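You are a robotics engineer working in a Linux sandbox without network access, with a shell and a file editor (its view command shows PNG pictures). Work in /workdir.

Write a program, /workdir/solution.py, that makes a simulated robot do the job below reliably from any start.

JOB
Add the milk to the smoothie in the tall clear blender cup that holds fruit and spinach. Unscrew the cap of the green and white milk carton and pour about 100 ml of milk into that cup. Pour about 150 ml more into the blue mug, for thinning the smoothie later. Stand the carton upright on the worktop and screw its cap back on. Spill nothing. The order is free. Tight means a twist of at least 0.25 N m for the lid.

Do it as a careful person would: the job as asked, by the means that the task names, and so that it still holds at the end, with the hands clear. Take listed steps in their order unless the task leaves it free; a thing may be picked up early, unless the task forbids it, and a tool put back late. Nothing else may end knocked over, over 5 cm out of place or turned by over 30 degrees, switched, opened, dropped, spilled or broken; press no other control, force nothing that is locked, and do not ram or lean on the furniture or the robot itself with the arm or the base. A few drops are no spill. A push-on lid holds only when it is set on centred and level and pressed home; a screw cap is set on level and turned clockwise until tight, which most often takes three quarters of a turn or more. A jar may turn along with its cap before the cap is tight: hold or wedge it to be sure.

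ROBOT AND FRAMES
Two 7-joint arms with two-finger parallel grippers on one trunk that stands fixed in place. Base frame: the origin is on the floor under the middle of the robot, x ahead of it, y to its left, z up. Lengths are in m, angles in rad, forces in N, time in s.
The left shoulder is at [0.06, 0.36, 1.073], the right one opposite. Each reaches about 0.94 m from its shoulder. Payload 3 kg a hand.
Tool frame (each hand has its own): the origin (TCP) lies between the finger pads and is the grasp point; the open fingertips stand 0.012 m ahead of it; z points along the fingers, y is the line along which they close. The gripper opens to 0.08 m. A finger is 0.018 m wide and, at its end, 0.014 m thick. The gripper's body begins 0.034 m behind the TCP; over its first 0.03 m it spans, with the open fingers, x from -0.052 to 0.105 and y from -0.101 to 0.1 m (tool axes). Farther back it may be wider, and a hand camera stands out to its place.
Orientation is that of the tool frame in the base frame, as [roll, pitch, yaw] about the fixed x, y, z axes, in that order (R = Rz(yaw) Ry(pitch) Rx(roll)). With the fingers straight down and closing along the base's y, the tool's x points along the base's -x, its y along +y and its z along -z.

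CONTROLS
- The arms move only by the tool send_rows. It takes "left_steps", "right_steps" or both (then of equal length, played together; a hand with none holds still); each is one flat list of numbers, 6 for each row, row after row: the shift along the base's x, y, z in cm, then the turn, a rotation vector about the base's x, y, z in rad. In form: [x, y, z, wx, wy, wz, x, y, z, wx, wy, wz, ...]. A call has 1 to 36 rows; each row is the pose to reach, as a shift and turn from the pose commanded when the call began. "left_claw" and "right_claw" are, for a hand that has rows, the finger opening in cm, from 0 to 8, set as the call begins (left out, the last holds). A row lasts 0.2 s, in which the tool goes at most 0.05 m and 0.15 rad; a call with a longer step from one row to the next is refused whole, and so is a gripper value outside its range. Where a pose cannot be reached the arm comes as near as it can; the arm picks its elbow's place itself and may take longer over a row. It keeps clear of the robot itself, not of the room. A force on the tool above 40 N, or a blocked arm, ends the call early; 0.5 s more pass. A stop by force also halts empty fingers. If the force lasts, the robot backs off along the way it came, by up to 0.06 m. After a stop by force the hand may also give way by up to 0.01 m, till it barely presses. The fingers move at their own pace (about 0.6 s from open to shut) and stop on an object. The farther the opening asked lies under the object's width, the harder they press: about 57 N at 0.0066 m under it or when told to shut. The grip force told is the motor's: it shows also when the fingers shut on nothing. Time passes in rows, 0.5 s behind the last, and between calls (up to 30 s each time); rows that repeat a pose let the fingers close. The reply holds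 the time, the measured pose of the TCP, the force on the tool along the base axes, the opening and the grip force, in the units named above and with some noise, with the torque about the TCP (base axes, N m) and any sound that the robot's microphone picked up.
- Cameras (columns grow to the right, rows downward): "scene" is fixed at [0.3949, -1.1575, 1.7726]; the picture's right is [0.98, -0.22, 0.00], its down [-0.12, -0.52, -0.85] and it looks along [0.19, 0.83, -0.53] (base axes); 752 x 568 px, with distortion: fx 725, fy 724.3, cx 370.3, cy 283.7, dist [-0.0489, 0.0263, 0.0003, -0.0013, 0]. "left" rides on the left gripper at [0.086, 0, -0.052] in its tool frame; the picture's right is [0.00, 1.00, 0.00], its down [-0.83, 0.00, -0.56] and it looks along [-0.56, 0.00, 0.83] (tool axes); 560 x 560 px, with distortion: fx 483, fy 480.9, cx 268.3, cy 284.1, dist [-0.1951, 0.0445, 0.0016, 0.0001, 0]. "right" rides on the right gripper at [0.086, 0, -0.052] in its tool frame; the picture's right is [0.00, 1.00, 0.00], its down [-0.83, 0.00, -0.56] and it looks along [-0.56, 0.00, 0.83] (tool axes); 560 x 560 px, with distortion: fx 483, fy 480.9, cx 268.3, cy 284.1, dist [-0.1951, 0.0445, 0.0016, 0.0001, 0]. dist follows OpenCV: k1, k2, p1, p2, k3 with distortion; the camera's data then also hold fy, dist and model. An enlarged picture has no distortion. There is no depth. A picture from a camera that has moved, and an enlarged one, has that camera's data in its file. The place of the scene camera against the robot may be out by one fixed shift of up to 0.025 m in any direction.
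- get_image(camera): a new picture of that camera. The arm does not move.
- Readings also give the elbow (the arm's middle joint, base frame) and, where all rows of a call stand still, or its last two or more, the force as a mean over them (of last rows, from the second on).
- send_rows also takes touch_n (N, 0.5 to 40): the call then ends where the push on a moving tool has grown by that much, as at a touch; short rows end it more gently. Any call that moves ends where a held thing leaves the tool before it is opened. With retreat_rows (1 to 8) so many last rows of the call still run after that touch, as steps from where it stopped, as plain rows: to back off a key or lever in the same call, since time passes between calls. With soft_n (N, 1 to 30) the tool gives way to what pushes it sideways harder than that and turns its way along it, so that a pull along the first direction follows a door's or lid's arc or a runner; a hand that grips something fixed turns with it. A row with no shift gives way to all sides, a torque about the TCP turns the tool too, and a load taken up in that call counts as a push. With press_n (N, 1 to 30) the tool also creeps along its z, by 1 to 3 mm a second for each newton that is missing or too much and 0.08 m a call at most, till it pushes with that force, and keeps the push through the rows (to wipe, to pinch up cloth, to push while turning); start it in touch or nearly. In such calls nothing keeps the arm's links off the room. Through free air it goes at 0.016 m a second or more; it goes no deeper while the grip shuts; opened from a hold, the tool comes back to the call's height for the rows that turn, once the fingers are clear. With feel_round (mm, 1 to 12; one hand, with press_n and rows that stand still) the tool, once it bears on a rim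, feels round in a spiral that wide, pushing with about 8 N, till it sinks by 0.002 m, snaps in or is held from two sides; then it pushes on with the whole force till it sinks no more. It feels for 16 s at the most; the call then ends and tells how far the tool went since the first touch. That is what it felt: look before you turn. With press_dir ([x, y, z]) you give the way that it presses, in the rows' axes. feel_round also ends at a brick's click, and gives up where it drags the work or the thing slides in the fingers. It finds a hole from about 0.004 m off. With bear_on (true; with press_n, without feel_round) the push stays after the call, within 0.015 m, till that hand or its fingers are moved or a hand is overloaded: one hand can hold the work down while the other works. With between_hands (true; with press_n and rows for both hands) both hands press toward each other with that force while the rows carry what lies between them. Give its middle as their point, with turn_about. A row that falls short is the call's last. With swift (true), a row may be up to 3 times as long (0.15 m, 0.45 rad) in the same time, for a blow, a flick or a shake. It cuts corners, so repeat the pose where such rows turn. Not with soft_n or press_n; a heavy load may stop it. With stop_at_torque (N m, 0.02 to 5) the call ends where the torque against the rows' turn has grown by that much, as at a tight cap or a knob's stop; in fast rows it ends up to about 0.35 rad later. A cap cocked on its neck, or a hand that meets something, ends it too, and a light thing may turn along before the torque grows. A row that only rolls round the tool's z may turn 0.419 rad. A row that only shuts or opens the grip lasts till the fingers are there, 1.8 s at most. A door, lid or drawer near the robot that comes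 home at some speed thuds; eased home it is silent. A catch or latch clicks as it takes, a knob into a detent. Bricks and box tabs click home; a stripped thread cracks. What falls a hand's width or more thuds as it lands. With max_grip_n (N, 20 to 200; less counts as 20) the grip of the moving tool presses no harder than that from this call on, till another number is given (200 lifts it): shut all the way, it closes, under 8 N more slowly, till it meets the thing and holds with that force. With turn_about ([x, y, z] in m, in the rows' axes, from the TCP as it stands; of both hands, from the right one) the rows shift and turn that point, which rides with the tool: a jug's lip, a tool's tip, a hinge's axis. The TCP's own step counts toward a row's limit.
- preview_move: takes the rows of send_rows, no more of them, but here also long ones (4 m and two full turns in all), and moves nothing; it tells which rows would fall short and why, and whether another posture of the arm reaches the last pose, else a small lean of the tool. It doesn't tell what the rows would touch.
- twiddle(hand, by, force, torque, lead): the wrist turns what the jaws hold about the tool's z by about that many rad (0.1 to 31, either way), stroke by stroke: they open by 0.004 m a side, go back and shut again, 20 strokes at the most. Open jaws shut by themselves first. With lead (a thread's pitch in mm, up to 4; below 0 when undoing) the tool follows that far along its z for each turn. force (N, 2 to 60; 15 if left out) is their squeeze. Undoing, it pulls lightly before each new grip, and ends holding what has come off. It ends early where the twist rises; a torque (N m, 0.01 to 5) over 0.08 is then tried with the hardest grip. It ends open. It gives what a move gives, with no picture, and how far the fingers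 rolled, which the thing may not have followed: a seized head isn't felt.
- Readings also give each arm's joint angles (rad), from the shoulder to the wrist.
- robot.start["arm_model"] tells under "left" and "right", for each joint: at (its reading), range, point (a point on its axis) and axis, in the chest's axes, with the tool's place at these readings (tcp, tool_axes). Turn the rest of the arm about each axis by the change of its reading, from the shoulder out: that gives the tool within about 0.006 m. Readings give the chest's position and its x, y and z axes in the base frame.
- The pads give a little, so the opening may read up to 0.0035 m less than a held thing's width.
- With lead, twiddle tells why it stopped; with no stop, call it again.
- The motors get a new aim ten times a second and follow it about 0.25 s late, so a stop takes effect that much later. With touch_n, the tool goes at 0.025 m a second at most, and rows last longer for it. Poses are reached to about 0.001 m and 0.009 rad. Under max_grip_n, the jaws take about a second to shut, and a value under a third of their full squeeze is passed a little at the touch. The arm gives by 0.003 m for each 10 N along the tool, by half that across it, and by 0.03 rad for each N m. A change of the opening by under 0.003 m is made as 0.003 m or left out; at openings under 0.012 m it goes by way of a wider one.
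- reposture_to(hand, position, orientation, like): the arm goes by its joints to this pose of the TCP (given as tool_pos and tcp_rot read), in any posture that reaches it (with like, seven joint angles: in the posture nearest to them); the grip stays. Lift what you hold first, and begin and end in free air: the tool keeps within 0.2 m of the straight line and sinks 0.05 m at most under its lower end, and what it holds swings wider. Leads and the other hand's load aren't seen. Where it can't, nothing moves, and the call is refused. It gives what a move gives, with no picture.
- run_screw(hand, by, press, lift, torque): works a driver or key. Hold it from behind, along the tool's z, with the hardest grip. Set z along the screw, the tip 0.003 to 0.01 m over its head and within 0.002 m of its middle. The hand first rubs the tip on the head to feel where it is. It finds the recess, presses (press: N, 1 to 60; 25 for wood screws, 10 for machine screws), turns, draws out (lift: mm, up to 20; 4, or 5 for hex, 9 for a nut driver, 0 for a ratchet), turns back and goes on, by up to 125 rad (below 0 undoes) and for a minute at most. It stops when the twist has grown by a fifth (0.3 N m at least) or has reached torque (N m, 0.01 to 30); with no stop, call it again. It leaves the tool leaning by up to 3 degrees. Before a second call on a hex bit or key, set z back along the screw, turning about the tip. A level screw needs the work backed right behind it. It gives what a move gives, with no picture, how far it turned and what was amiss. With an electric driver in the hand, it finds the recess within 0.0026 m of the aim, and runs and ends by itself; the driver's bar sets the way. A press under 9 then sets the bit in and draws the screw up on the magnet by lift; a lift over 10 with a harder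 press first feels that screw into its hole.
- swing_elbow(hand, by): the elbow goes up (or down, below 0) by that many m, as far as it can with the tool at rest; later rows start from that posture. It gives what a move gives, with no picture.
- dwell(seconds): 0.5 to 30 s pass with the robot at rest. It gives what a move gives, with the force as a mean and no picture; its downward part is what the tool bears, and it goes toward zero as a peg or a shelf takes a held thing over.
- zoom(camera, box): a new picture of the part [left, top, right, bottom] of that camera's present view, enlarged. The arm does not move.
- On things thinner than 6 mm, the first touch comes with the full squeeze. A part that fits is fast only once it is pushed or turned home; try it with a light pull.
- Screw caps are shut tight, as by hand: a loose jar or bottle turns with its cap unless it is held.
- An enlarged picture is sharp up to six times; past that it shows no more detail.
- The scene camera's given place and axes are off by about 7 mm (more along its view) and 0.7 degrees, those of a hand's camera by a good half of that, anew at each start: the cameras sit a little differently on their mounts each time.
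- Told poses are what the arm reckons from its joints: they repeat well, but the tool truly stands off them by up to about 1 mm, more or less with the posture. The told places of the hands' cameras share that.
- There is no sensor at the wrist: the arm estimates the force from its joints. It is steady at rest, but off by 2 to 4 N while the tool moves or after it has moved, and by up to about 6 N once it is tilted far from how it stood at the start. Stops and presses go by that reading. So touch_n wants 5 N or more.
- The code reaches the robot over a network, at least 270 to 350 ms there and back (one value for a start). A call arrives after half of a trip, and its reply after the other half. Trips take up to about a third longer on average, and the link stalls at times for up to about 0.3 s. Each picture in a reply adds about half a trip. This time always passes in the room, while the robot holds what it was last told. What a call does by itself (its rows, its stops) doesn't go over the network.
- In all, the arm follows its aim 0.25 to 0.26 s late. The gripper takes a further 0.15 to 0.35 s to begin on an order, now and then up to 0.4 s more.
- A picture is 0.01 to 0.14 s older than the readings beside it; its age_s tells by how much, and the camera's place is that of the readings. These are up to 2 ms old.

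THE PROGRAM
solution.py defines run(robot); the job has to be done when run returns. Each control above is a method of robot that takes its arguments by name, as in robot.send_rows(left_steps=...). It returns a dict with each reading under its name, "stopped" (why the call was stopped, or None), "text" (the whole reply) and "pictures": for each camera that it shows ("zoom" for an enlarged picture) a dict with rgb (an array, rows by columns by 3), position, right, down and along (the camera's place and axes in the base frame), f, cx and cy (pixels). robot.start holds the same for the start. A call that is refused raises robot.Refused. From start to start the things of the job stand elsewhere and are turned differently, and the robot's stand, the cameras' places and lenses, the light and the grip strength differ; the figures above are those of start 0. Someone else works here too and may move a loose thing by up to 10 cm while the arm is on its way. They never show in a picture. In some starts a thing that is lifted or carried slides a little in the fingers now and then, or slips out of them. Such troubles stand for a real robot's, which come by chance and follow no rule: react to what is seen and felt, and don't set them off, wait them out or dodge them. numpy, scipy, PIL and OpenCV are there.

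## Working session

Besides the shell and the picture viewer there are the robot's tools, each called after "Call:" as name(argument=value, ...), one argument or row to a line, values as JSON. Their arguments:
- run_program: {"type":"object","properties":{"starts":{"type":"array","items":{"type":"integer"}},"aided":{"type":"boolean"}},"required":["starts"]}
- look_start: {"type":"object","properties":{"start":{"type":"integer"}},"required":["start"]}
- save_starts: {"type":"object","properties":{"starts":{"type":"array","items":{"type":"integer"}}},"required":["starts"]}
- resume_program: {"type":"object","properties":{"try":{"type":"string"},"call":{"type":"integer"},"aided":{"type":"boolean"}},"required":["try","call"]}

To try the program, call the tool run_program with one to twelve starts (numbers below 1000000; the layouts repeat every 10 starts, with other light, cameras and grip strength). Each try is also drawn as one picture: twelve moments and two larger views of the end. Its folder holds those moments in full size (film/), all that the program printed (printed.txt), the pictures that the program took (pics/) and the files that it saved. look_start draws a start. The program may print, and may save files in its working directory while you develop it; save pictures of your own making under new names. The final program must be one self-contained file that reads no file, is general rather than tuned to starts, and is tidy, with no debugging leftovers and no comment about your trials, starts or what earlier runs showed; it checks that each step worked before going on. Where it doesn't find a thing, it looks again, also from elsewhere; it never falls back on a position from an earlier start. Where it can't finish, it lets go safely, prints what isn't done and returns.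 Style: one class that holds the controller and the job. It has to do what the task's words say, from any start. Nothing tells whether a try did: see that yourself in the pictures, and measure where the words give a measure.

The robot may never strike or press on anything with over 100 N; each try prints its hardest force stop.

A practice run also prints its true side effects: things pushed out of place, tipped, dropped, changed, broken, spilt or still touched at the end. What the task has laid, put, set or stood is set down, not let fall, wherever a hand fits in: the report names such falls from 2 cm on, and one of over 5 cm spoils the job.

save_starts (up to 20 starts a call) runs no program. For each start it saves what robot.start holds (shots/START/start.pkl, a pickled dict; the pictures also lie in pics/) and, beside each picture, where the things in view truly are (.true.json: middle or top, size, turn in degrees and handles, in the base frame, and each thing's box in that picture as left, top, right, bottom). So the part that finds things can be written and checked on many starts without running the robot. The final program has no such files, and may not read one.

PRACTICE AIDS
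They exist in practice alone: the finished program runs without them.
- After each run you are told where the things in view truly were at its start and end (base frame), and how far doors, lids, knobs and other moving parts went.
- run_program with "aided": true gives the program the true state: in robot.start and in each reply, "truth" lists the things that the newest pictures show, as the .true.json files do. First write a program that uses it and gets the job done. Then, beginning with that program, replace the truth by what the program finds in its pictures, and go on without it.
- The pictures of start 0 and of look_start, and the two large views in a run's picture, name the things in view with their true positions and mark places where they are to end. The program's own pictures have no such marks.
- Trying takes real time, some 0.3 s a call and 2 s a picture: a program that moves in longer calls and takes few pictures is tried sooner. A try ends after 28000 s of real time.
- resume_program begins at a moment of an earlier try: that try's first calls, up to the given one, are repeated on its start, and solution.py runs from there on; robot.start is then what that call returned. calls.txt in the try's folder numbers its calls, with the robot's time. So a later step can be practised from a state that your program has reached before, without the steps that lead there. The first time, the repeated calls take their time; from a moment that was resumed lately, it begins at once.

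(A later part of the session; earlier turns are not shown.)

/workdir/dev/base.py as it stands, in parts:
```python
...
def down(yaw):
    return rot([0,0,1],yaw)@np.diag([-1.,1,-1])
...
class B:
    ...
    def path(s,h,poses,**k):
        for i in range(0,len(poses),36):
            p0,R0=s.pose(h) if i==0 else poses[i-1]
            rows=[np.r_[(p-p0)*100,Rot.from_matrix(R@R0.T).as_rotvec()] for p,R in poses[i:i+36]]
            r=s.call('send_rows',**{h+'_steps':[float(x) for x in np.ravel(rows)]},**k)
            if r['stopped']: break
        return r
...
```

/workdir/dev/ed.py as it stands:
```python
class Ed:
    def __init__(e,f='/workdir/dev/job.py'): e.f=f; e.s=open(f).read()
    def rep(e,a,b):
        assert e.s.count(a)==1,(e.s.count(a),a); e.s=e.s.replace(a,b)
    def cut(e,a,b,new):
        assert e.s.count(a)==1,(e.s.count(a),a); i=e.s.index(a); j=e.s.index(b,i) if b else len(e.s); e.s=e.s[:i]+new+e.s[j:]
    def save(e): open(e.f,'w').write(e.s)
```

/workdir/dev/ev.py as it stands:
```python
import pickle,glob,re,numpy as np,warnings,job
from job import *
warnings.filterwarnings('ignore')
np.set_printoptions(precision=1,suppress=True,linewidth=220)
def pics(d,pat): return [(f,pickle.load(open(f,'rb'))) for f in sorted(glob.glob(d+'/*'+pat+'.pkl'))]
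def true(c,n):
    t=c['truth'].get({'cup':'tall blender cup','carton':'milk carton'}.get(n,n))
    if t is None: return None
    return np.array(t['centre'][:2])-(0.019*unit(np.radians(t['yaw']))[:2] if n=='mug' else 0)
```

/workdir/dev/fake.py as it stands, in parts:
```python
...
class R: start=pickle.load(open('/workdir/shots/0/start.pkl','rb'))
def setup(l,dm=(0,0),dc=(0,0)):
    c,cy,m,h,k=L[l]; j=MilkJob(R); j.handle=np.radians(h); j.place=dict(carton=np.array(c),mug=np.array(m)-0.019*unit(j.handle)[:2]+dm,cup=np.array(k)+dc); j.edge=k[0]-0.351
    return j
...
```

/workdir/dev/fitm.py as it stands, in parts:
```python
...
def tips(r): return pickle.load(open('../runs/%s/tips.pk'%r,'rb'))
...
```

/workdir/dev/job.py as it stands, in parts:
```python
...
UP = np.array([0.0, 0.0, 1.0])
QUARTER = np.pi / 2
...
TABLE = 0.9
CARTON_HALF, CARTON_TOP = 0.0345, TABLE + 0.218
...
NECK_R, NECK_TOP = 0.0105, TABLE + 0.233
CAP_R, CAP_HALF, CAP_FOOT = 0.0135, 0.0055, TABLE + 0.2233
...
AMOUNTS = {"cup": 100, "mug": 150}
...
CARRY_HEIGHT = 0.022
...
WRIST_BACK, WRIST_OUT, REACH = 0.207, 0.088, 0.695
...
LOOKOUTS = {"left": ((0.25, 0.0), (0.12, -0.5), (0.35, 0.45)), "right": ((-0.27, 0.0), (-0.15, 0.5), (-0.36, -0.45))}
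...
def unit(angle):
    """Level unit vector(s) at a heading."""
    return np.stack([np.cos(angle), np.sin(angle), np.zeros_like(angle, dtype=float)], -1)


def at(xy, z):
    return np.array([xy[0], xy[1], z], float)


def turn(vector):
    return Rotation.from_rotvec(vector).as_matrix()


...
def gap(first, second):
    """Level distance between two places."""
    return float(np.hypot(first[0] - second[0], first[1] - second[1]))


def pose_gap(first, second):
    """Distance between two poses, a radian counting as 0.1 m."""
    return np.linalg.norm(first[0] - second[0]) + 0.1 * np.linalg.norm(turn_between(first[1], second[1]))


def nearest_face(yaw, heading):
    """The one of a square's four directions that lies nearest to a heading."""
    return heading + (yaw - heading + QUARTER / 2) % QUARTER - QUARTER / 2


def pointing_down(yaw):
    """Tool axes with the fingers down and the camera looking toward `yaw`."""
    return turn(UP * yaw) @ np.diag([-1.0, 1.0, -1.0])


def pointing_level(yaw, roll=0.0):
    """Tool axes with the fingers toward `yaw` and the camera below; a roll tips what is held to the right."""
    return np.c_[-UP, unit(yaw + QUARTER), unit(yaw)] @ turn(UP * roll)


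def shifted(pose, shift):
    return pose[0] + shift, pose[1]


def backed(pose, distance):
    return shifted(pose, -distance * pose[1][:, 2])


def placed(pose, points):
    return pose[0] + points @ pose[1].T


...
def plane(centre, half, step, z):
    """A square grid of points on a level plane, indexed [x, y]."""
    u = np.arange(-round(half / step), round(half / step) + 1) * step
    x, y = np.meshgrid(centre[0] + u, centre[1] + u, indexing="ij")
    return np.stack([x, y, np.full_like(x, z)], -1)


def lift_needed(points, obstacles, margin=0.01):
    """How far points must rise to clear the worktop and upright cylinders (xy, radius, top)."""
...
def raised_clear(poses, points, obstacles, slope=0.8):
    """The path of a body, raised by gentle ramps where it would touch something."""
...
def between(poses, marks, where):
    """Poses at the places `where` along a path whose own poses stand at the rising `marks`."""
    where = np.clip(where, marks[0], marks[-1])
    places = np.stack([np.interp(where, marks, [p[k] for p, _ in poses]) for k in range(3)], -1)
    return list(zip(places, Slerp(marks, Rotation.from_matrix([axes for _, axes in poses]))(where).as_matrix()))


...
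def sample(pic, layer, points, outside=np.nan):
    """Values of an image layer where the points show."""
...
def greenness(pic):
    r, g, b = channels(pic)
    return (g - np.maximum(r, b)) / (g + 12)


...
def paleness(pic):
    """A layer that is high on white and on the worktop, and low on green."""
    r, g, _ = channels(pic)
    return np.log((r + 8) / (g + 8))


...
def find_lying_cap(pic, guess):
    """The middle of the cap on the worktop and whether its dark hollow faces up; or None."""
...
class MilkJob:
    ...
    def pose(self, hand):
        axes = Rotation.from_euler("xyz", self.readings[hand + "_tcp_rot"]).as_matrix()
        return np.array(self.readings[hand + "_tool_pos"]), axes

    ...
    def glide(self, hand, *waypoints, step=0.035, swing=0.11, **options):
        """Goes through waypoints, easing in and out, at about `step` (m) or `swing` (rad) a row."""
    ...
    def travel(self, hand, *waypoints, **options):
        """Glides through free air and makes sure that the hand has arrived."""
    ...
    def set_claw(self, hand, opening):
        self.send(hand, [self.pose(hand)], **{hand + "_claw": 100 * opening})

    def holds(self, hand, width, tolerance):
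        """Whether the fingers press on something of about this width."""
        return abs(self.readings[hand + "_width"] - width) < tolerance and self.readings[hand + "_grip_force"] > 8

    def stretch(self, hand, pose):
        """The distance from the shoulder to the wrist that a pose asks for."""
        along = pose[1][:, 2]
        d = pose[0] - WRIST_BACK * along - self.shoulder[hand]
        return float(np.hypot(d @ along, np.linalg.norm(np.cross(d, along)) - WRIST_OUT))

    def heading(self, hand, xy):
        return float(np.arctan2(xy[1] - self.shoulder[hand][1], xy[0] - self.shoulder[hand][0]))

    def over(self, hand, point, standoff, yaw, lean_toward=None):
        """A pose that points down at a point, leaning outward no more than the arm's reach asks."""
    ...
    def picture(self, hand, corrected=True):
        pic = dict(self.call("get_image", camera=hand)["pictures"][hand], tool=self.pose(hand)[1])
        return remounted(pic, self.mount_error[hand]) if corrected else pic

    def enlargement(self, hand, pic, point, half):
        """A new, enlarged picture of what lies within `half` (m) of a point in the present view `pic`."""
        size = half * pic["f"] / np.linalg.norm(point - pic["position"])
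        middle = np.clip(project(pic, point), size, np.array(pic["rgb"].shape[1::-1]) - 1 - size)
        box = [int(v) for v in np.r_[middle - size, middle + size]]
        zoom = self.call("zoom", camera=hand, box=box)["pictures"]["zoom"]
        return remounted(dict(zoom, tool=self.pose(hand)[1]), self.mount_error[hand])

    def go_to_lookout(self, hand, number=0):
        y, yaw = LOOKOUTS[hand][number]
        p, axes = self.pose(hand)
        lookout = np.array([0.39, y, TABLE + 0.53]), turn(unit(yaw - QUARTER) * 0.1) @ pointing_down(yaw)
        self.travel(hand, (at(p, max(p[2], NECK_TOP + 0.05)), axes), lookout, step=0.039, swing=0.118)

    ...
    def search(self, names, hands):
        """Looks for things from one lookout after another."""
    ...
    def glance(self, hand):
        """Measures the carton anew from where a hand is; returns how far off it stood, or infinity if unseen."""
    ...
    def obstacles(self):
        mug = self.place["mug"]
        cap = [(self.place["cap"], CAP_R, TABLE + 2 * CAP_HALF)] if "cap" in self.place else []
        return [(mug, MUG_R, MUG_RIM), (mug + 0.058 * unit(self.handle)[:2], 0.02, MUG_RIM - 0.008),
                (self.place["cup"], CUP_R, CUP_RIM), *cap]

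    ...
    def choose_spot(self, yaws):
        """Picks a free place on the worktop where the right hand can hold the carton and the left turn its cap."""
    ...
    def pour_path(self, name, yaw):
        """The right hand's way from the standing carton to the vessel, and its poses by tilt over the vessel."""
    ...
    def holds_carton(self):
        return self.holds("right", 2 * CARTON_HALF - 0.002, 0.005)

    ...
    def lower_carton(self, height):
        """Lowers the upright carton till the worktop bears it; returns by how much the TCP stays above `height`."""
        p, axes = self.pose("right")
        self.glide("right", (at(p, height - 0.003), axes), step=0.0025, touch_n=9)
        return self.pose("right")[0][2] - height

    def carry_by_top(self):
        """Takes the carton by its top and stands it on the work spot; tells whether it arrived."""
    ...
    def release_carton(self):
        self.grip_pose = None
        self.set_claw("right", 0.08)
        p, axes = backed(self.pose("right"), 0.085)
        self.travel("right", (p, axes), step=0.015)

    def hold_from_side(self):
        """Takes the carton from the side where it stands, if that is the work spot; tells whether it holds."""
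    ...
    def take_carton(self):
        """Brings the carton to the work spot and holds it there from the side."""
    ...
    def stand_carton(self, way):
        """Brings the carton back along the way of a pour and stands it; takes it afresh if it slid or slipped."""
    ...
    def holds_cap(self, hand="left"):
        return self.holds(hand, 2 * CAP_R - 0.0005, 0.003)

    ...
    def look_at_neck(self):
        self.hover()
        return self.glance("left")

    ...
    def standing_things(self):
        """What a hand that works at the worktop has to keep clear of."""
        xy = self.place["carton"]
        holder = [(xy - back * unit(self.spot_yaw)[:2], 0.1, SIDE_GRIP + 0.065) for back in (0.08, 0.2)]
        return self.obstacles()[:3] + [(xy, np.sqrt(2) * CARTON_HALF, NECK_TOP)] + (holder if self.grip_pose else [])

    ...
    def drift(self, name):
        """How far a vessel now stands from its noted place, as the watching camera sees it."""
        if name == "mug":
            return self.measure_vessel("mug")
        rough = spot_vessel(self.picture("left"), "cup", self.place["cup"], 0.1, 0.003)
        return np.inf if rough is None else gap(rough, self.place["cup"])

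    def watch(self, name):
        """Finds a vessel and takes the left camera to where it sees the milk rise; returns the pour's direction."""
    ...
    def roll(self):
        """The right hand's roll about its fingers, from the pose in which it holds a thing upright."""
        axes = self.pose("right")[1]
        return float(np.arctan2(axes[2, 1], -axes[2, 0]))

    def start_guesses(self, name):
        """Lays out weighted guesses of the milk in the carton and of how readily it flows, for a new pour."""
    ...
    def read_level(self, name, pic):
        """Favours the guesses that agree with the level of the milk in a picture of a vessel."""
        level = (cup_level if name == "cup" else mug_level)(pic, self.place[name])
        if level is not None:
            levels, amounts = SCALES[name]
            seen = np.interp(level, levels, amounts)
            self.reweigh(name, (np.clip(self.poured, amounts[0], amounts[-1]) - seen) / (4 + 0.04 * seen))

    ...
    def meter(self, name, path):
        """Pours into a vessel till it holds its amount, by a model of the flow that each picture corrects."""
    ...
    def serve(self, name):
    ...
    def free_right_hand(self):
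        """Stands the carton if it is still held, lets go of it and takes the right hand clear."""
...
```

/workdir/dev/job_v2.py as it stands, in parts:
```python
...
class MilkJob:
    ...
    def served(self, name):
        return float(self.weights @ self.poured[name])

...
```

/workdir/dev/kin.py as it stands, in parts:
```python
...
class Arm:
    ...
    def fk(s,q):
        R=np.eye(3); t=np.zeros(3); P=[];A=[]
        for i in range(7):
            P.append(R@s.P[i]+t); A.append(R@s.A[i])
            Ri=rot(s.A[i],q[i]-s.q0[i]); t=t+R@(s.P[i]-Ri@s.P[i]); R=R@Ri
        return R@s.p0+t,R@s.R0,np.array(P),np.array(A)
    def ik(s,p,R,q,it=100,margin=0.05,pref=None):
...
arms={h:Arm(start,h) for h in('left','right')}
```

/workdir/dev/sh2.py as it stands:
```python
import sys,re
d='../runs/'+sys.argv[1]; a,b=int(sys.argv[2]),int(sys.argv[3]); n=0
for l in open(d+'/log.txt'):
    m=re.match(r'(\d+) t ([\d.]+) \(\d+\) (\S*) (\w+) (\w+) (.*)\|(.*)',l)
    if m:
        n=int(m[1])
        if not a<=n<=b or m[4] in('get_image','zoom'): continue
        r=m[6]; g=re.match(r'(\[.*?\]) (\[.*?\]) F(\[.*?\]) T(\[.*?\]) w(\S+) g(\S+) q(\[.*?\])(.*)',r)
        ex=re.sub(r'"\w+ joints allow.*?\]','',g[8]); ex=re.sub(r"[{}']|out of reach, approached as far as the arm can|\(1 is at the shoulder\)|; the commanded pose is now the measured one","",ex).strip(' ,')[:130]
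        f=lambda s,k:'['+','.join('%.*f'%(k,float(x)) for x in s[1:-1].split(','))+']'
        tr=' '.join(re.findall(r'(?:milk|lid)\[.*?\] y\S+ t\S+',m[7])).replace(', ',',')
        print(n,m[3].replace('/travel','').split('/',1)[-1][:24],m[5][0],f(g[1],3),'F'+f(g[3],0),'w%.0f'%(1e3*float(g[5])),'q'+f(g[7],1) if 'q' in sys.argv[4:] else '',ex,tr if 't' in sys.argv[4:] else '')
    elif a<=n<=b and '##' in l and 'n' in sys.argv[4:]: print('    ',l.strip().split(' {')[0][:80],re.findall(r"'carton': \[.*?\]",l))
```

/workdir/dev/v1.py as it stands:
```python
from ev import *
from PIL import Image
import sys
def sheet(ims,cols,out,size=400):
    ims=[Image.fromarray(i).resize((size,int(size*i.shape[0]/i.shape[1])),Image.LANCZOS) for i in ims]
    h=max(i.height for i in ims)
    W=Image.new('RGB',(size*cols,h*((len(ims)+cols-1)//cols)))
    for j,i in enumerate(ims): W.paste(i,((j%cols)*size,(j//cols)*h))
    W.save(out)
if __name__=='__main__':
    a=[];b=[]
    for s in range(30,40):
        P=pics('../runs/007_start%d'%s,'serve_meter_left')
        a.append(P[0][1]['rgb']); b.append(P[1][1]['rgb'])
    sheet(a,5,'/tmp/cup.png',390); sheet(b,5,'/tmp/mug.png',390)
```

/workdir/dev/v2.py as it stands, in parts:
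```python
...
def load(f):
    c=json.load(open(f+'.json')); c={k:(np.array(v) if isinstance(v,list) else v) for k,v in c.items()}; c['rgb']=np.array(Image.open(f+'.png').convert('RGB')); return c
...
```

```bash
cd /workdir/dev; python3 sh2.py 011_start71 38 48 t n | cut -c1-220; for r in ../runs/011_*; do echo -n "$(basename $r) "; grep -h "## held_cap" $r/log.txt | sed 's/ {.*//; s/.*-> //' | tr '\n' ' '; grep -h "## lower_carton\|## glance\['left" $r/log.txt | sed 's/ {.*//; s/.*## //' | awk '{printf "%s%.1f ", substr($1,1,1), 1000*$NF}'; echo; done
```

```text
     ## glance['left'] -> 0.002112751528821282 ["'carton': [0.5744, -0.0]"]
39 unscrew l [0.574,0.000,1.160] F[-1,0,-0] w45   milk[0.573,0.001,1.017] y179.0 t0 lid[0.573,0.0,1.131] y179.0 t0
40 open_carton/unscrew l [0.575,-0.000,1.139] F[-1,0,1] w45   milk[0.573,0.0,1.017] y179.0 t0 lid[0.573,0.0,1.131] y179.0 t0
41 unscrew/set_claw l [0.575,-0.000,1.138] F[-0,-0,1] w26   milk[0.573,0.001,1.017] y179.0 t0 lid[0.573,0.001,1.131] y179.0 t0
42 open_carton/unscrew l [0.573,-0.002,1.147] F[-0,0,-0] w26  stopped: it has come off its thread and is still held, fingers rolled: -7.33, strokes: 3 milk[0.573,0.0,1.017] y179.0 t0 lid[0.573,0.0,1.14] y-121.0 t0
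43 unscrew l [0.572,-0.002,1.177] F[-1,0,-2] w26   milk[0.573,0.0,1.017] y179.0 t0 lid[0.573,0.0,1.17] y-121.0 t0
44 move_watcher l [0.579,0.000,1.195] F[-1,-0,-1] w26   milk[0.573,0.0,1.017] y179.0 t0 lid[0.58,0.001,1.188] y180.0 t0
     ## glance['left'] -> 0.0007470925575130611 ["'carton': [0.5737, -0.0003]"]
     ## held_cap[] -> [-0.006  0.     0.005 -0.033] ["'carton': [0.5737, -0.0003]"]
48 move_watcher l [0.702,0.109,1.220] F[-1,-1,-1] w26   milk[0.573,0.0,1.017] y179.0 t0 lid[0.704,0.109,1.213] y157.0 t15
011_start70 [-0.002 -0.     0.006 -0.029] [-0.002 -0.     0.006 -0.027] l-0.1 g0.2 g0.3 g0.6 l0.0 g0.2 l0.3 g2.0 g0.3 
011_start71 [-0.006  0.     0.005 -0.033] [-0.006  0.001  0.005 -0.035] l0.1 g0.1 g2.1 g0.7 l0.2 g0.6 l0.2 g0.1 g0.1 
011_start72 [-0.003  0.001  0.003 -0.025] [-0.002  0.001  0.003 -0.024] l0.0 g0.0 g0.6 g0.6 l0.3 g0.2 l0.4 g1.0 g0.2 
011_start73 [-0.002 -0.     0.004 -0.024] [-0.002  0.001  0.004 -0.025] l-0.3 g0.1 g0.1 g0.3 l0.3 g0.1 l0.5 g1.3 g0.1 
011_start74 [-0.005 -0.     0.004 -0.003] [-0.005  0.     0.006 -0.02 ] l0.0 g0.1 g3.0 g1.4 l2.7 g0.9 g1.2 g0.1 g2.5 l70.9 g1.3 g4.0 g0.0 g2.2 l0.3 g0.9 g0.0 
011_start75 [-0.004 -0.001  0.005 -0.027] [-0.004 -0.     0.005 -0.027] l-0.1 g0.1 g0.9 g0.7 l0.1 g0.5 l0.2 g0.5 g0.4 
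011_start76 [-0.003 -0.001  0.005 -0.027] [-0.003 -0.     0.005 -0.031] l-0.1 g0.1 g0.3 g0.4 l0.1 g0.8 l0.2 g0.3 g0.3 
011_start77 [-0.002 -0.     0.004 -0.03 ] [-0.002 -0.     0.004 -0.026] l0.2 g0.2 g0.4 g0.4 l0.1 g0.6 l0.1 g0.1 g0.3 
011_start78 [-0.002 -0.     0.003 -0.016] [-0.002 -0.001  0.003 -0.01 ] l0.3 g0.0 g0.3 g0.4 l-0.1 g1.2 l0.0 g2.7 g0.2 
011_start79 [-0.001 -0.001  0.004 -0.001] [-0.001  0.     0.005 -0.003] l0.1 g0.0 g0.3 g0.9 l0.1 g1.4 l0.4 g0.7 g0.3 
```

```bash
cd /workdir/dev; cat > /tmp/e.py <<'E'
import sys; sys.path.insert(0,'/workdir/dev')
from ed import Ed
e=Ed()
e.rep('''CARRY_HEIGHT = 0.022
''','''CARRY_HEIGHT, LONGEST_SLIDE = 0.022, 0.09
''')
e.rep('''def cap_misfit(pic, guess):''','''def shows_flap(pic, xy, yaw):
    """Whether the face of the carton that is seen along `yaw` has a green flap; the other faces carry the label."""
    row = at(xy, CARTON_TOP) - CARTON_HALF * unit(yaw) + np.linspace(-0.006, 0.006, 7)[:, None] * unit(yaw + QUARTER)
    flap, below = (np.median(sample(pic, greenness(pic), row - depths[:, None, None] * UP, 0))
                   for depths in (np.linspace(0.012, 0.018, 4), np.linspace(0.035, 0.06, 12)))
    return flap - below > 0.14


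def same_print(before, after):
    """Whether a held carton's print shows, within a few millimetres, where it did in an earlier picture."""
    first, second = (cv2.resize(paleness(pic), (140, 140), interpolation=cv2.INTER_AREA)[62:, 32:108]
                     for pic in (before, after))
    patch = first[8:-8, 8:-8]
    return patch.std() < 0.05 or cv2.matchTemplate(second, patch, cv2.TM_CCOEFF_NORMED).max() > 0.6


def cap_misfit(pic, guess):''')
e.rep('''        self.grip_pose = self.load = self.lip = None
''','''        self.grip_pose = self.grip_view = self.load = self.lip = None
''')
e.rep('''    def carry(self, *waypoints, **options):
        """Glides with the carton; tells whether it arrived and is still held."""
        return self.glide("right", *waypoints, **options) and self.holds_carton()
''','''    def grip_carton(self):
        """Shuts the right hand and notes how its camera sees the carton's print; tells whether it holds."""
        self.set_claw("right", 0)
        self.grip_view = self.picture("right")
        return self.holds_carton()

    def carry(self, *waypoints, **options):
        """Glides with the carton; tells whether it arrived, and sits in the hand as it did when it was gripped."""
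        return (self.glide("right", *waypoints, **options) and self.holds_carton()
                and same_print(self.grip_view, self.picture("right")))
''')
e.rep('''        """Takes the carton by its top and stands it on the work spot; tells whether it arrived."""
''','''        """Takes the carton by its top and stands it on the work spot, label to the right; tells whether it arrived."""
''')
e.rep('''        arrived = self.glance("right") < 0.004 and self.glide("right", grasp, step=0.005, touch_n=9)
        if arrived:
            self.set_claw("right", 0)
            arrived = self.holds_carton()
''','''        arrived = (self.glance("right") < 0.004 and self.glide("right", grasp, step=0.005, touch_n=9)
                   and self.grip_carton())
''')
e.rep('''            swing = turn(UP * (nearest_face(self.spot_yaw, self.heading("right", self.spot)) - yaw))
''','''            swing = turn(UP * (self.spot_yaw - QUARTER * shows_flap(self.grip_view, xy, yaw) - yaw))
''')
e.rep('''        self.set_claw("right", 0)
        if not self.holds_carton() or self.glance("left") > 0.008:
''','''        if not self.grip_carton() or self.glance("left") > 0.008:
''')
e.rep('''        for number in range(4):
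            self.go_to_lookout("left")''','''        for number in range(6):
            self.go_to_lookout("left")''')
e.cut('''    def stand_carton(self, way):''','''            self.release_carton()
            if self.hold_from_side():''','''    def stand_carton(self, way, steady):
        """Brings the carton back along the way of a pour and stands it; takes it afresh if it slid or slipped."""
        start, upright = over_spot = shifted(self.grip_pose, CARRY_HEIGHT * UP)
        for rise in (0.0, LONGEST_SLIDE) if steady else (LONGEST_SLIDE,):
            here = self.pose("right")
            if self.holds_carton() and pose_gap(here, (at(start, here[0][2]), upright)) > 0.006:
                reached = np.argmin([pose_gap(here, pose) for pose in way])
                back = [shifted(pose, rise * UP) for pose in way[reached::-1] + [over_spot]]
                steady = self.carry(*back, step=0.02, swing=0.06) and steady
        if self.holds_carton():
            early = self.lower_carton(self.grip_pose[0][2])
            if self.look_at_neck() < 0.003 and early < 0.002 and steady:
                return
''')
e.cut('''    def serve(self, name):''','''            if self.served[name] > AMOUNTS[name] - 12:''','''    def serve(self, name):
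        for _ in range(6):
            if self.grip_pose is None:
                self.take_carton()
            way, *path = self.pour_path(name, self.watch(name))
            steady = self.carry(way[0], step=0.008) and self.carry(*way, path[1][0], step=0.02, swing=0.06)
            if steady and self.drift(name) < 0.015:
                self.meter(name, path)
                tipping_back = between(path[1], path[0], np.linspace(self.roll(), path[0][0], 8))
                steady = self.holds_carton() and self.carry(*tipping_back, swing=0.09)
            self.stand_carton(way, steady)
''')
e.save()
E
python3 /tmp/e.py; grep -n "def stand_carton" -A 26 job.py; cat > /tmp/a.py <<'E'
import sys; sys.path.insert(0,'/workdir/dev')
from v1 import *
for s in range(70,80):
    P=pics('../runs/011_start%d'%s,'carry_right'); p=P[0][1]; y=p['tool'][:,1]; yaw=np.arctan2(y[1],y[0])-QUARTER
    print(s,shows_flap(p,p['place']['carton'],yaw),[int(same_print(P[3][1],q[1])) for q in P[4:]])
E
python3 /tmp/a.py
```

```text
923:    def stand_carton(self, way, steady):
924-        """Brings the carton back along the way of a pour and stands it; takes it afresh if it slid or slipped."""
925-        start, upright = over_spot = shifted(self.grip_pose, CARRY_HEIGHT * UP)
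926-        for rise in (0.0, LONGEST_SLIDE) if steady else (LONGEST_SLIDE,):
927-            here = self.pose("right")
928-            if self.holds_carton() and pose_gap(here, (at(start, here[0][2]), upright)) > 0.006:
929-                reached = np.argmin([pose_gap(here, pose) for pose in way])
930-                back = [shifted(pose, rise * UP) for pose in way[reached::-1] + [over_spot]]
931-                steady = self.carry(*back, step=0.02, swing=0.06) and steady
932-        if self.holds_carton():
933-            early = self.lower_carton(self.grip_pose[0][2])
934-            if self.look_at_neck() < 0.003 and early < 0.002 and steady:
935-                return
936-            self.release_carton()
937-            if self.hold_from_side():
938-                return
939-        else:
940-            self.release_carton()
941-            self.withdraw()
942-        self.take_carton()
943-
944-    # ----------------------------------------------------------------------------------------- the cap
945-
946-    def holds_cap(self, hand="left"):
947-        return self.holds(hand, 2 * CAP_R - 0.0005, 0.003)
948-
949-    def cap_pose(self, rise=0.0):
70 False [1, 1, 1, 1, 1, 1, 1, 1, 1]
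71 True [1, 1, 1, 1, 1, 1, 1, 1, 1]
72 True [1, 1, 1, 1, 1, 1, 1, 1, 1]
73 True [1, 1, 1, 1, 1, 1, 1, 1, 1]
74 True [1, 1, 1, 1, 1, 0, 0, 0, 1, 1, 1, 1, 1]
75 True [1, 1, 1, 1, 1, 1, 1, 1, 1]
76 False [1, 1, 1, 1, 1, 1, 1, 1, 1]
77 True [1, 1, 1, 1, 1, 1, 1, 1, 1]
78 True [1, 1, 1, 1, 1, 1, 1, 1, 1]
79 False [1, 1, 1, 1, 1, 1, 1, 1, 1]
```

```bash
cd /workdir/dev; cat > /tmp/a.py <<'E'
import sys; sys.path.insert(0,'/workdir/dev')
from v1 import *
def pat(p): return cv2.resize(paleness(p),(140,140),interpolation=cv2.INTER_AREA)
def m(a,b,box):
    y0,y1,x0,x1=box; return cv2.matchTemplate(b[y0-8:y1+8,x0-8:x1+8],a[y0:y1,x0:x1],cv2.TM_CCOEFF_NORMED).max()
for d in sorted(glob.glob('../runs/011_*'))+sorted(glob.glob('../runs/008_start4[0-4]')):
    T={t['n']+1:t for t in pickle.load(open(d+'/tips.pk','rb'))}; s=d[-2:]
    for n in('cup','mug'):
        P=[pat(p) for f,p in pics(d,'serve_meter_zoom') if T.get(int(f.split('/')[-1][:3]),{}).get('name')==n]
        if not P: continue
        for box in ((70,132,40,100),(20,120,30,120)):
            s+=' | %s %.2f first %.2f sh %.2f %.2f'%(n,min(m(a,b,box) for a,b in zip(P,P[1:])),min(m(P[0],b,box) for b in P),m(P[0],np.roll(P[1],28,0),box),m(P[0],np.roll(P[1],28,1),box))
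    print(s)
E
python3 /tmp/a.py
```

```text
70 | cup 0.87 first 0.85 sh 0.40 0.21 | cup 0.89 first 0.78 sh 0.60 0.58 | mug 0.15 first 0.50 sh 0.33 0.28 | mug 0.88 first 0.91 sh 0.42 0.40
71 | cup 0.88 first 0.82 sh 0.38 0.22 | cup 0.88 first 0.73 sh 0.59 0.60 | mug 0.36 first 0.33 sh 0.32 0.04 | mug 0.89 first 0.93 sh 0.48 0.24
72 | cup 0.74 first 0.74 sh 0.39 0.30 | cup 0.84 first 0.72 sh 0.56 0.58 | mug 0.86 first 0.89 sh 0.00 0.75 | mug 0.95 first 0.95 sh 0.18 0.36
73 | cup 0.80 first 0.72 sh 0.42 0.32 | cup 0.91 first 0.76 sh 0.57 0.59 | mug 0.40 first 0.32 sh 0.40 0.05 | mug 0.91 first 0.95 sh 0.34 0.22
74 | cup 0.90 first 0.86 sh 0.35 0.36 | cup 0.85 first 0.69 sh 0.43 0.41 | mug 0.84 first 0.89 sh 0.62 -0.04 | mug 0.82 first 0.86 sh 0.47 0.10
75 | cup 0.84 first 0.84 sh 0.38 0.27 | cup 0.92 first 0.73 sh 0.57 0.59 | mug 0.30 first 0.03 sh 0.02 0.10 | mug 0.91 first 0.95 sh 0.41 0.33
76 | cup 0.84 first 0.77 sh 0.29 0.26 | cup 0.85 first 0.70 sh 0.38 0.37 | mug 0.62 first 0.74 sh 0.53 0.48 | mug 0.88 first 0.88 sh 0.30 0.34
77 | cup 0.86 first 0.85 sh 0.39 0.27 | cup 0.90 first 0.73 sh 0.57 0.54 | mug 0.26 first 0.50 sh 0.35 -0.06 | mug 0.87 first 0.91 sh 0.43 0.20
78 | cup 0.86 first 0.82 sh 0.34 0.36 | cup 0.88 first 0.74 sh 0.42 0.48 | mug 0.32 first 0.70 sh 0.55 0.23 | mug 0.88 first 0.87 sh 0.39 0.31
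79 | cup 0.90 first 0.82 sh 0.34 0.17 | cup 0.87 first 0.75 sh 0.44 0.41 | mug 0.35 first 0.65 sh 0.52 0.32 | mug 0.86 first 0.87 sh 0.42 0.34
40 | cup 0.85 first 0.79 sh -0.04 0.43 | cup 0.82 first 0.70 sh 0.55 0.58 | mug 0.39 first 0.82 sh 0.62 0.36 | mug 0.83 first 0.87 sh 0.39 0.37
41 | cup 0.87 first 0.83 sh 0.42 0.27 | cup 0.91 first 0.83 sh 0.57 0.57 | mug 0.57 first 0.62 sh 0.56 0.35 | mug 0.87 first 0.87 sh 0.37 0.30
42 | cup 0.89 first 0.82 sh 0.39 0.28 | cup 0.91 first 0.82 sh 0.56 0.58 | mug 0.83 first 0.84 sh -0.00 0.85 | mug 0.83 first 0.81 sh 0.15 0.44
43 | cup 0.87 first 0.77 sh 0.39 0.25 | cup 0.91 first 0.81 sh 0.57 0.58 | mug 0.37 first 0.81 sh 0.62 0.27 | mug 0.88 first 0.92 sh 0.36 0.22
44 | cup 0.84 first 0.77 sh 0.36 0.14 | cup 0.93 first 0.83 sh 0.62 0.58 | mug 0.73 first 0.81 sh 0.45 -0.04 | mug 0.84 first 0.89 sh 0.45 0.14
```

```bash
cd /workdir/dev; cat > /tmp/a.py <<'E'
import sys; sys.path.insert(0,'/workdir/dev')
from fake import *
import kin
j=setup(0); j.spot=np.array([0.57,0.]); j.spot_yaw=QUARTER
print(kin.arms['right'].lim.T)
def follow(h,poses):
    a=kin.arms[h]; q=np.array(R.start[h+'_joint angles']); cur=a.fk(q)[:2]; worst=9; ok=True
    for p in poses:
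        for x in between([cur,p],[0,1],np.linspace(0,1,25)):
            pref=q.copy(); pref[2]*=0.8
            q,o=a.ik(*x,q,pref=pref); ok&=o; worst=min(worst,(q-a.lim[:,0]).min(),(a.lim[:,1]-q).min())
        cur=p
    return ok,round(worst,2),np.round(q,2)
def lookout(h):
    y,yaw=LOOKOUTS[h][0]; return np.array([0.39,y,TABLE+0.53]),turn(unit(yaw-QUARTER)*0.1)@pointing_down(yaw)
for pitch in (0,0.3,0.5,0.7):
  for z in (1.2,1.3):
    m=np.array([0.55,-0.03,z]); P=turn([pitch,0,0])
    r=backed((m,P@pointing_level(QUARTER,QUARTER)),0.008); l=backed((m,P@pointing_level(-QUARTER)),0.008)
    r0=backed((m,pointing_level(QUARTER)),0.1)
    print(pitch,z,'R',follow('right',[lookout('right'),(at((0.55,-0.22),1.3),pointing_down(QUARTER)),r0,r]),'L',follow('left',[lookout('left'),backed(l,0.08),l]),'%.3f %.3f'%(j.stretch('right',r),j.stretch('left',l)))
E
python3 /tmp/a.py
```

```text
[[-2.862 -1.728 -2.862  0.105 -2.862 -0.576 -3.648]
 [ 2.862  1.728  2.862  3.037  2.862  3.124  2.077]]
0 1.2 R (True, np.float64(0.78), array([ 0.24, -0.05,  0.03,  2.2 ,  1.72,  1.35, -0.6 ])) L (True, np.float64(0.6), array([ 2.19, -1.04, -1.36,  2.18,  0.95,  0.36, -1.99])) 0.434 0.453
0 1.3 R (True, np.float64(0.9), array([ 0.24, -0.14,  0.04,  2.09,  1.68,  1.32, -0.39])) L (True, np.float64(0.75), array([ 0.46, -0.08, -0.05,  2.02,  1.72,  1.19, -1.97])) 0.466 0.485
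0.3 1.2 R (True, np.float64(0.78), array([ 0.21,  0.04,  0.04,  2.25,  1.96,  1.59, -0.75])) L (True, np.float64(0.75), array([ 0.46, -0.04, -0.01,  2.07,  1.48,  1.05, -1.94])) 0.425 0.472
0.3 1.3 R (True, np.float64(0.87), array([ 0.23, -0.09,  0.03,  2.17,  1.96,  1.5 , -0.56])) L (True, np.float64(0.92), array([ 0.45, -0.09, -0.01,  1.93,  1.36,  1.08, -1.71])) 0.449 0.512
0.5 1.2 R (True, np.float64(0.77), array([ 0.2 ,  0.12,  0.05,  2.26,  2.09,  1.77, -0.83])) L (True, np.float64(0.86), array([ 0.48, -0.04, -0.  ,  2.02,  1.22,  0.98, -1.75])) 0.426 0.490
0.5 1.3 R (True, np.float64(0.73), array([ 0.24, -0.03,  0.03,  2.2 ,  2.13,  1.65, -0.65])) L (True, np.float64(1.04), array([ 0.46, -0.08, -0.  ,  1.85,  1.11,  1.07, -1.53])) 0.443 0.536
0.7 1.2 R (True, np.float64(0.65), array([ 0.19,  0.22,  0.09,  2.26,  2.21,  1.95, -0.88])) L (True, np.float64(0.98), array([ 0.5 , -0.04,  0.  ,  1.96,  0.95,  0.96, -1.54])) 0.432 0.513
0.7 1.3 R (True, np.float64(0.58), array([ 0.24,  0.04,  0.05,  2.23,  2.29,  1.81, -0.71])) L (True, np.float64(1.18), array([ 0.48, -0.05,  0.01,  1.76,  0.85,  1.12, -1.35])) 0.443 0.564
```

```bash
cd /workdir/dev; cat > /tmp/e.py <<'E'
import sys; sys.path.insert(0,'/workdir/dev')
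from ed import Ed
e=Ed()
e.cut('''def same_print(before, after):''','''def cap_misfit(''','''def same_view(before, after, box):
    """Whether the colours within a box (shares of the picture) show about where they did in an earlier picture."""
    left, top, right, bottom = np.rint(140 * np.array(box)).astype(int)
    first, second = (cv2.resize(paleness(pic), (140, 140), interpolation=cv2.INTER_AREA) for pic in (before, after))
    patch, around = first[top:bottom, left:right], second[top - 8:bottom + 8, left - 8:right + 8]
    return patch.std() < 0.03 or cv2.matchTemplate(around, patch, cv2.TM_CCOEFF_NORMED).max() > 0.6


''')
e.rep('''same_print(self.grip_view, self.picture("right")))''','''same_view(self.grip_view, self.picture("right"), (0.29, 0.5, 0.71, 0.94)))''')
e.rep('''        self.start_guesses(name)
        pause = 1.2
''','''        self.start_guesses(name)
        pause, before = 1.2, self.enlargement("left", view, *window)
''')
e.rep('''            self.read_level(name, self.enlargement("left", view, *window))
''','''            zoom = self.enlargement("left", view, *window)
            if not same_view(before, zoom, (0.21, 0.14, 0.86, 0.86)):  # the vessel has been moved
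                return
            before = zoom
            self.read_level(name, zoom)
''')
e.rep('''    def carry_by_top(self):
        """Takes the carton by its top and stands it on the work spot, label to the right; tells whether it arrived."""
''','''    def carry_by_top(self, aside=False):
        """Takes the carton by its top to the work spot or aside, label to the right; tells whether it arrived."""
''')
e.rep('''            grasp = self.pose("right")
            swing =''','''            grasp, stand = self.pose("right"), np.array([self.spot[0], ASIDE_Y]) if aside else self.spot
            swing =''')
e.rep('''goal = at(self.spot, 0) + swing''','''goal = at(stand, 0) + swing''')
e.rep('''        if arrived:
            self.place["carton"], self.carton_yaw = self.spot, self.spot_yaw
''','''            if arrived:
                self.place["carton"], self.carton_yaw = stand, self.spot_yaw
''')
e.rep('''CARRY_HEIGHT, LONGEST_SLIDE = 0.022, 0.09
''','''CARRY_HEIGHT, LONGEST_SLIDE, ASIDE_Y = 0.022, 0.09, -0.42
''')
e.rep('''                self.put_cap_down("left")
                continue''','''                self.put_cap_down()
                continue''')
e.rep('''            self.put_cap_down(self.has_cap)
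''','''            self.put_cap_down()
''')
e.cut('''    def standing_things(self):''','''    # ----------------------------------------------------------------------------------------- pouring''','''    def standing_things(self):
        """What a hand that works down at the worktop has to keep clear of."""
        return self.obstacles()[:3] + [(self.place["carton"], np.sqrt(2) * CARTON_HALF, NECK_TOP)]

    def move_clear(self, hand, pose):
        """Takes a hand to a pose, rising over the carton and the vessels on the way."""
        line = between([self.pose(hand), pose], [0, 1], np.linspace(0, 1, 20))
        self.travel(hand, *raised_clear(line, self.hand_points, self.standing_things(), slope=2), pose)

    def cap_grasp(self, hand, xy, lean, rooms=(0.025, 0.015, 0.007)):
        """A pose with room about it, leaning outward by so much, that grips a cap on the worktop; or None."""
        heading = self.heading(hand, xy)
        for room, extra in itertools.product(rooms, sorted(np.linspace(-1.8, 1.8, 13), key=abs)):
            axes = turn(unit(heading + extra - QUARTER) * lean) @ pointing_down(heading + extra)
            pose = backed((at(xy, TABLE + CAP_HALF + 0.01 * lean), axes), 0.008)
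            wrist = backed(pose, WRIST_BACK)[0] - WRIST_OUT * unit(heading)
            free = lift_needed(placed(pose, self.hand_points) + room * UP, self.standing_things(), room) == 0
            if free and self.stretch(hand, pose) < REACH and gap(wrist, self.place["carton"]) > 0.2:
                return pose
        return None

    def pick_up_cap(self, hands):
        """Finds the cap and picks it up; returns the hand, its lean and whether the cap lay upside down."""
        self.search(["cap"], hands)
        for lean, hand in itertools.product((0.0, 0.2, 0.36), hands):
            grasp = self.cap_grasp(hand, self.place["cap"], lean)
            if grasp:
                break
        else:
            raise RuntimeError("the cap has fallen where neither hand can take it")
        self.set_claw(hand, 0.045)
        self.move_clear(hand, backed(grasp, 0.06))
        zoom = self.enlargement(hand, self.picture(hand), at(self.place["cap"], TABLE + CAP_HALF), 0.036)
        found = find_lying_cap(zoom, self.place["cap"])
        if found is not None:
            grasp = shifted(grasp, at(found[0] - self.place.pop("cap"), 0))
            self.travel(hand, backed(grasp, 0.025))
            self.glide(hand, grasp, step=0.005, touch_n=9)
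            self.set_claw(hand, 0)
            self.has_cap = hand if self.holds_cap(hand) else None
            self.travel(hand, backed(grasp, 0.05), step=0.012)
        return hand, lean, found is not None and found[1]

    def put_cap_down(self, lean=0.0, next_hand="left"):
        """Lays the held cap on a free part of the worktop from which `next_hand` can take it."""
        hand, places = self.has_cap, plane(self.spot + [0, 0.15], 0.24, 0.03, 0).reshape(-1, 3)[:, :2]
        places = places[(places[:, 0] > self.spot[0] - 0.02) & (places[:, 0] < self.place["cup"][0] - 0.13)]
        for xy in sorted(places, key=lambda xy: gap(xy, self.spot + [0.04, 0])):
            grasp = self.cap_grasp(hand, xy, lean, rooms=[0.025])
            if grasp and self.cap_grasp(next_hand, xy, 0.0, rooms=[0.025]):
                self.move_clear(hand, backed(grasp, 0.025))
                self.glide(hand, grasp, step=0.005, touch_n=7)
                self.has_cap, self.place["cap"] = None, xy
                self.set_claw(hand, 0.045)
                self.move_clear(hand, (at(grasp[0], NECK_TOP + 0.03), grasp[1]))
                return
        raise RuntimeError("there is no free place to lay the cap down")

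    def pass_cap(self):
        """Passes the cap from the right hand to the left, fingertips to fingertips, which turns it over."""
        middle, slope = np.array([0.55, 0.0, TABLE + 0.42]), turn([0.5, 0, 0])
        giving = backed((middle, slope @ pointing_level(QUARTER, QUARTER)), 0.008)
        taking = backed((middle, slope @ pointing_level(-QUARTER)), 0.008)
        route = (middle - [0, 0.18, 0], pointing_down(QUARTER)), backed((middle, pointing_level(QUARTER)), 0.1)
        self.go_to_lookout("left")
        self.go_to_lookout("right")
        self.travel("right", *route, giving)
        self.travel("left", backed(taking, 0.05), left_claw=4.5)
        if self.has_cap and self.glide("left", taking, step=0.005, touch_n=9):
            self.set_claw("left", 0)
        if self.holds_cap("left"):
            self.has_cap = "left"
        self.set_claw("right" if self.has_cap == "left" else "left", 0.045)
        self.travel("left", backed(taking, 0.05), step=0.012)
        self.go_to_lookout("left")
        self.travel("right", *route[::-1])
        self.go_to_lookout("right")

    def stand_aside(self):
        """Stands the carton out of the way of both hands."""
        self.free_right_hand()
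        for _ in range(4):
            self.go_to_lookout("left")
            self.search(["carton"], ("right", "left"))
            if self.place["carton"][1] < ASIDE_Y + 0.05 or self.carry_by_top(aside=True):
                break
        self.go_to_lookout("right")

    def fetch_cap(self):
        """Brings the cap from the worktop into the left hand, top up. One that lies upside down is the right's."""
        self.stand_aside()
        hands = "left", "right"
        for _ in range(6):
            hand, lean, upside_down = self.pick_up_cap(hands)
            hands = ("right", "left") if upside_down else ("left", "right")
            ready = self.has_cap == hands[0] and not lean
            if ready and upside_down:
                self.pass_cap()
            if ready and self.has_cap == "left":
                return
            if self.has_cap:
                self.put_cap_down(lean, hands[0])
            self.go_to_lookout(hand)
        raise RuntimeError("the cap could not be brought back to the carton")

''')
e.save()
E
python3 /tmp/e.py; grep -n "def carry_by_top" -A 32 job.py; cat > /tmp/a.py <<'E'
import sys; sys.path.insert(0,'/workdir/dev')
from fake import *
for l in (1,3,4,7):
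    j=setup(l); j.choose_spot(np.radians([90,70,50])); j.place['carton']=np.array([j.spot[0],ASIDE_Y]); print('layout',l,j.spot)
    t0=time.time()
    for x in np.arange(0.92,0.49,-0.06):
        row=''
        for y in np.arange(0.45,-0.21,-0.05):
            c='.'
            for lean,h in itertools.product((0,0.2,0.36),('left','right')):
                if j.cap_grasp(h,np.array([x,y]),lean,rooms=[0.007]): c=h[0] if lean else h[0].upper(); break
            row+=c
        print('  %.2f'%x,row)
    print(time.time()-t0,len(j.hand_points))
E
python3 /tmp/a.py
```

```text
830:    def carry_by_top(self, aside=False):
831-        """Takes the carton by its top to the work spot or aside, label to the right; tells whether it arrived."""
832-        if not self.sight_carton("right"):
833-            return False
834-        xy, looking = self.place["carton"], self.pose("right")[1][:, 1]
835-        yaw = nearest_face(self.carton_yaw, np.arctan2(looking[1], looking[0]) - QUARTER)
836-        grasp = self.over("right", at(xy, TOP_GRIP), 0, yaw, lean_toward=yaw)
837-        self.travel("right", backed(grasp, 0.055))
838-        arrived = (self.glance("right") < 0.004 and self.glide("right", grasp, step=0.005, touch_n=9)
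839-                   and self.grip_carton())
840-        if arrived:
841-            self.scan("left", ["mug", "cup"])
842-            self.choose_spot(np.radians([90, 70, 50]))
843-            grasp, stand = self.pose("right"), np.array([self.spot[0], ASIDE_Y]) if aside else self.spot
844-            swing = turn(UP * (self.spot_yaw - QUARTER * shows_flap(self.grip_view, xy, yaw) - yaw))
845-            goal = at(stand, 0) + swing @ (grasp[0] - at(xy, 0)), swing @ grasp[1]
846-            ends = [shifted(pose, CARRY_HEIGHT * UP) for pose in (grasp, goal)]
847-            load = (self.carton_points(xy, yaw) - grasp[0]) @ grasp[1]
848-            way = raised_clear(between(ends, [0, 1], np.linspace(0, 1, 20)), load, self.obstacles())
849-            arrived = self.carry(way[0], step=0.008) and self.carry(*way, ends[1], step=0.025, swing=0.09)
850-            if self.holds_carton():
851-                self.lower_carton(grasp[0][2])
852-            if arrived:
853-                self.place["carton"], self.carton_yaw = stand, self.spot_yaw
854-        self.set_claw("right", 0.08)
855-        self.travel("right", backed(self.pose("right"), 0.07))
856-        return arrived
857-
858-    def side_route(self):
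859-        """The right hand's way from over the work spot to beside it."""
860-        turning = at(self.spot, TABLE + 0.3) - 0.22 * unit(self.spot_yaw), pointing_down(self.spot_yaw)
861-        return [turning, shifted(self.side_pose(self.spot, self.spot_yaw, 0.135), 0.035 * UP),
862-                self.side_pose(self.spot, self.spot_yaw, 0.085)]
layout 1 [0.57 0.  ]
  0.92 ..............
  0.86 llllll.....rrr
  0.80 LLLL.Ll...rrRR
  0.74 LLl...LLlLRRRR
  0.68 LL....lLLLLLRr
  0.62 LLL...LLLLLLLl
  0.56 LLLLLLLLLLLLLL
  0.50 LLLLLLLLLLLLLL
1.0689938068389893 2994
layout 3 [ 0.54 -0.08]
  0.92 ..............
  0.86 lllllll.....rr
  0.80 LLLLLLLl...rRR
  0.74 LLLLLLLL...rRR
  0.68 LLLLLLL...LLRR
  0.62 LLLLLL....LLLl
  0.56 LLLLLL....LLLL
  0.50 LLLLLLLllLLLLL
1.111476182937622 2994
layout 4 [ 0.6 -0.1]
  0.92 ..............
  0.86 lllllll....rrr
  0.80 LLLLLLLl...rRR
  0.74 LLLLLLLLl..RRR
  0.68 LLLLLLLL....Rr
  0.62 LLLLLLLLl..lLR
  0.56 LLLLLLLLLLLLLL
  0.50 LLLLLLLLLLLLLL
0.9876816272735596 2994
layout 7 [0.62 0.  ]
  0.92 ..............
  0.86 llllllll...rrr
  0.80 LLLLLLLlllrrRR
  0.74 LLL..LLLLLRRRR
  0.68 LL....LLLLLLRr
  0.62 LL....LLLLLLLR
  0.56 LLl..LLLLLLLLL
  0.50 LLLLLLLLLLLLLL
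0.992962121963501 2994
```

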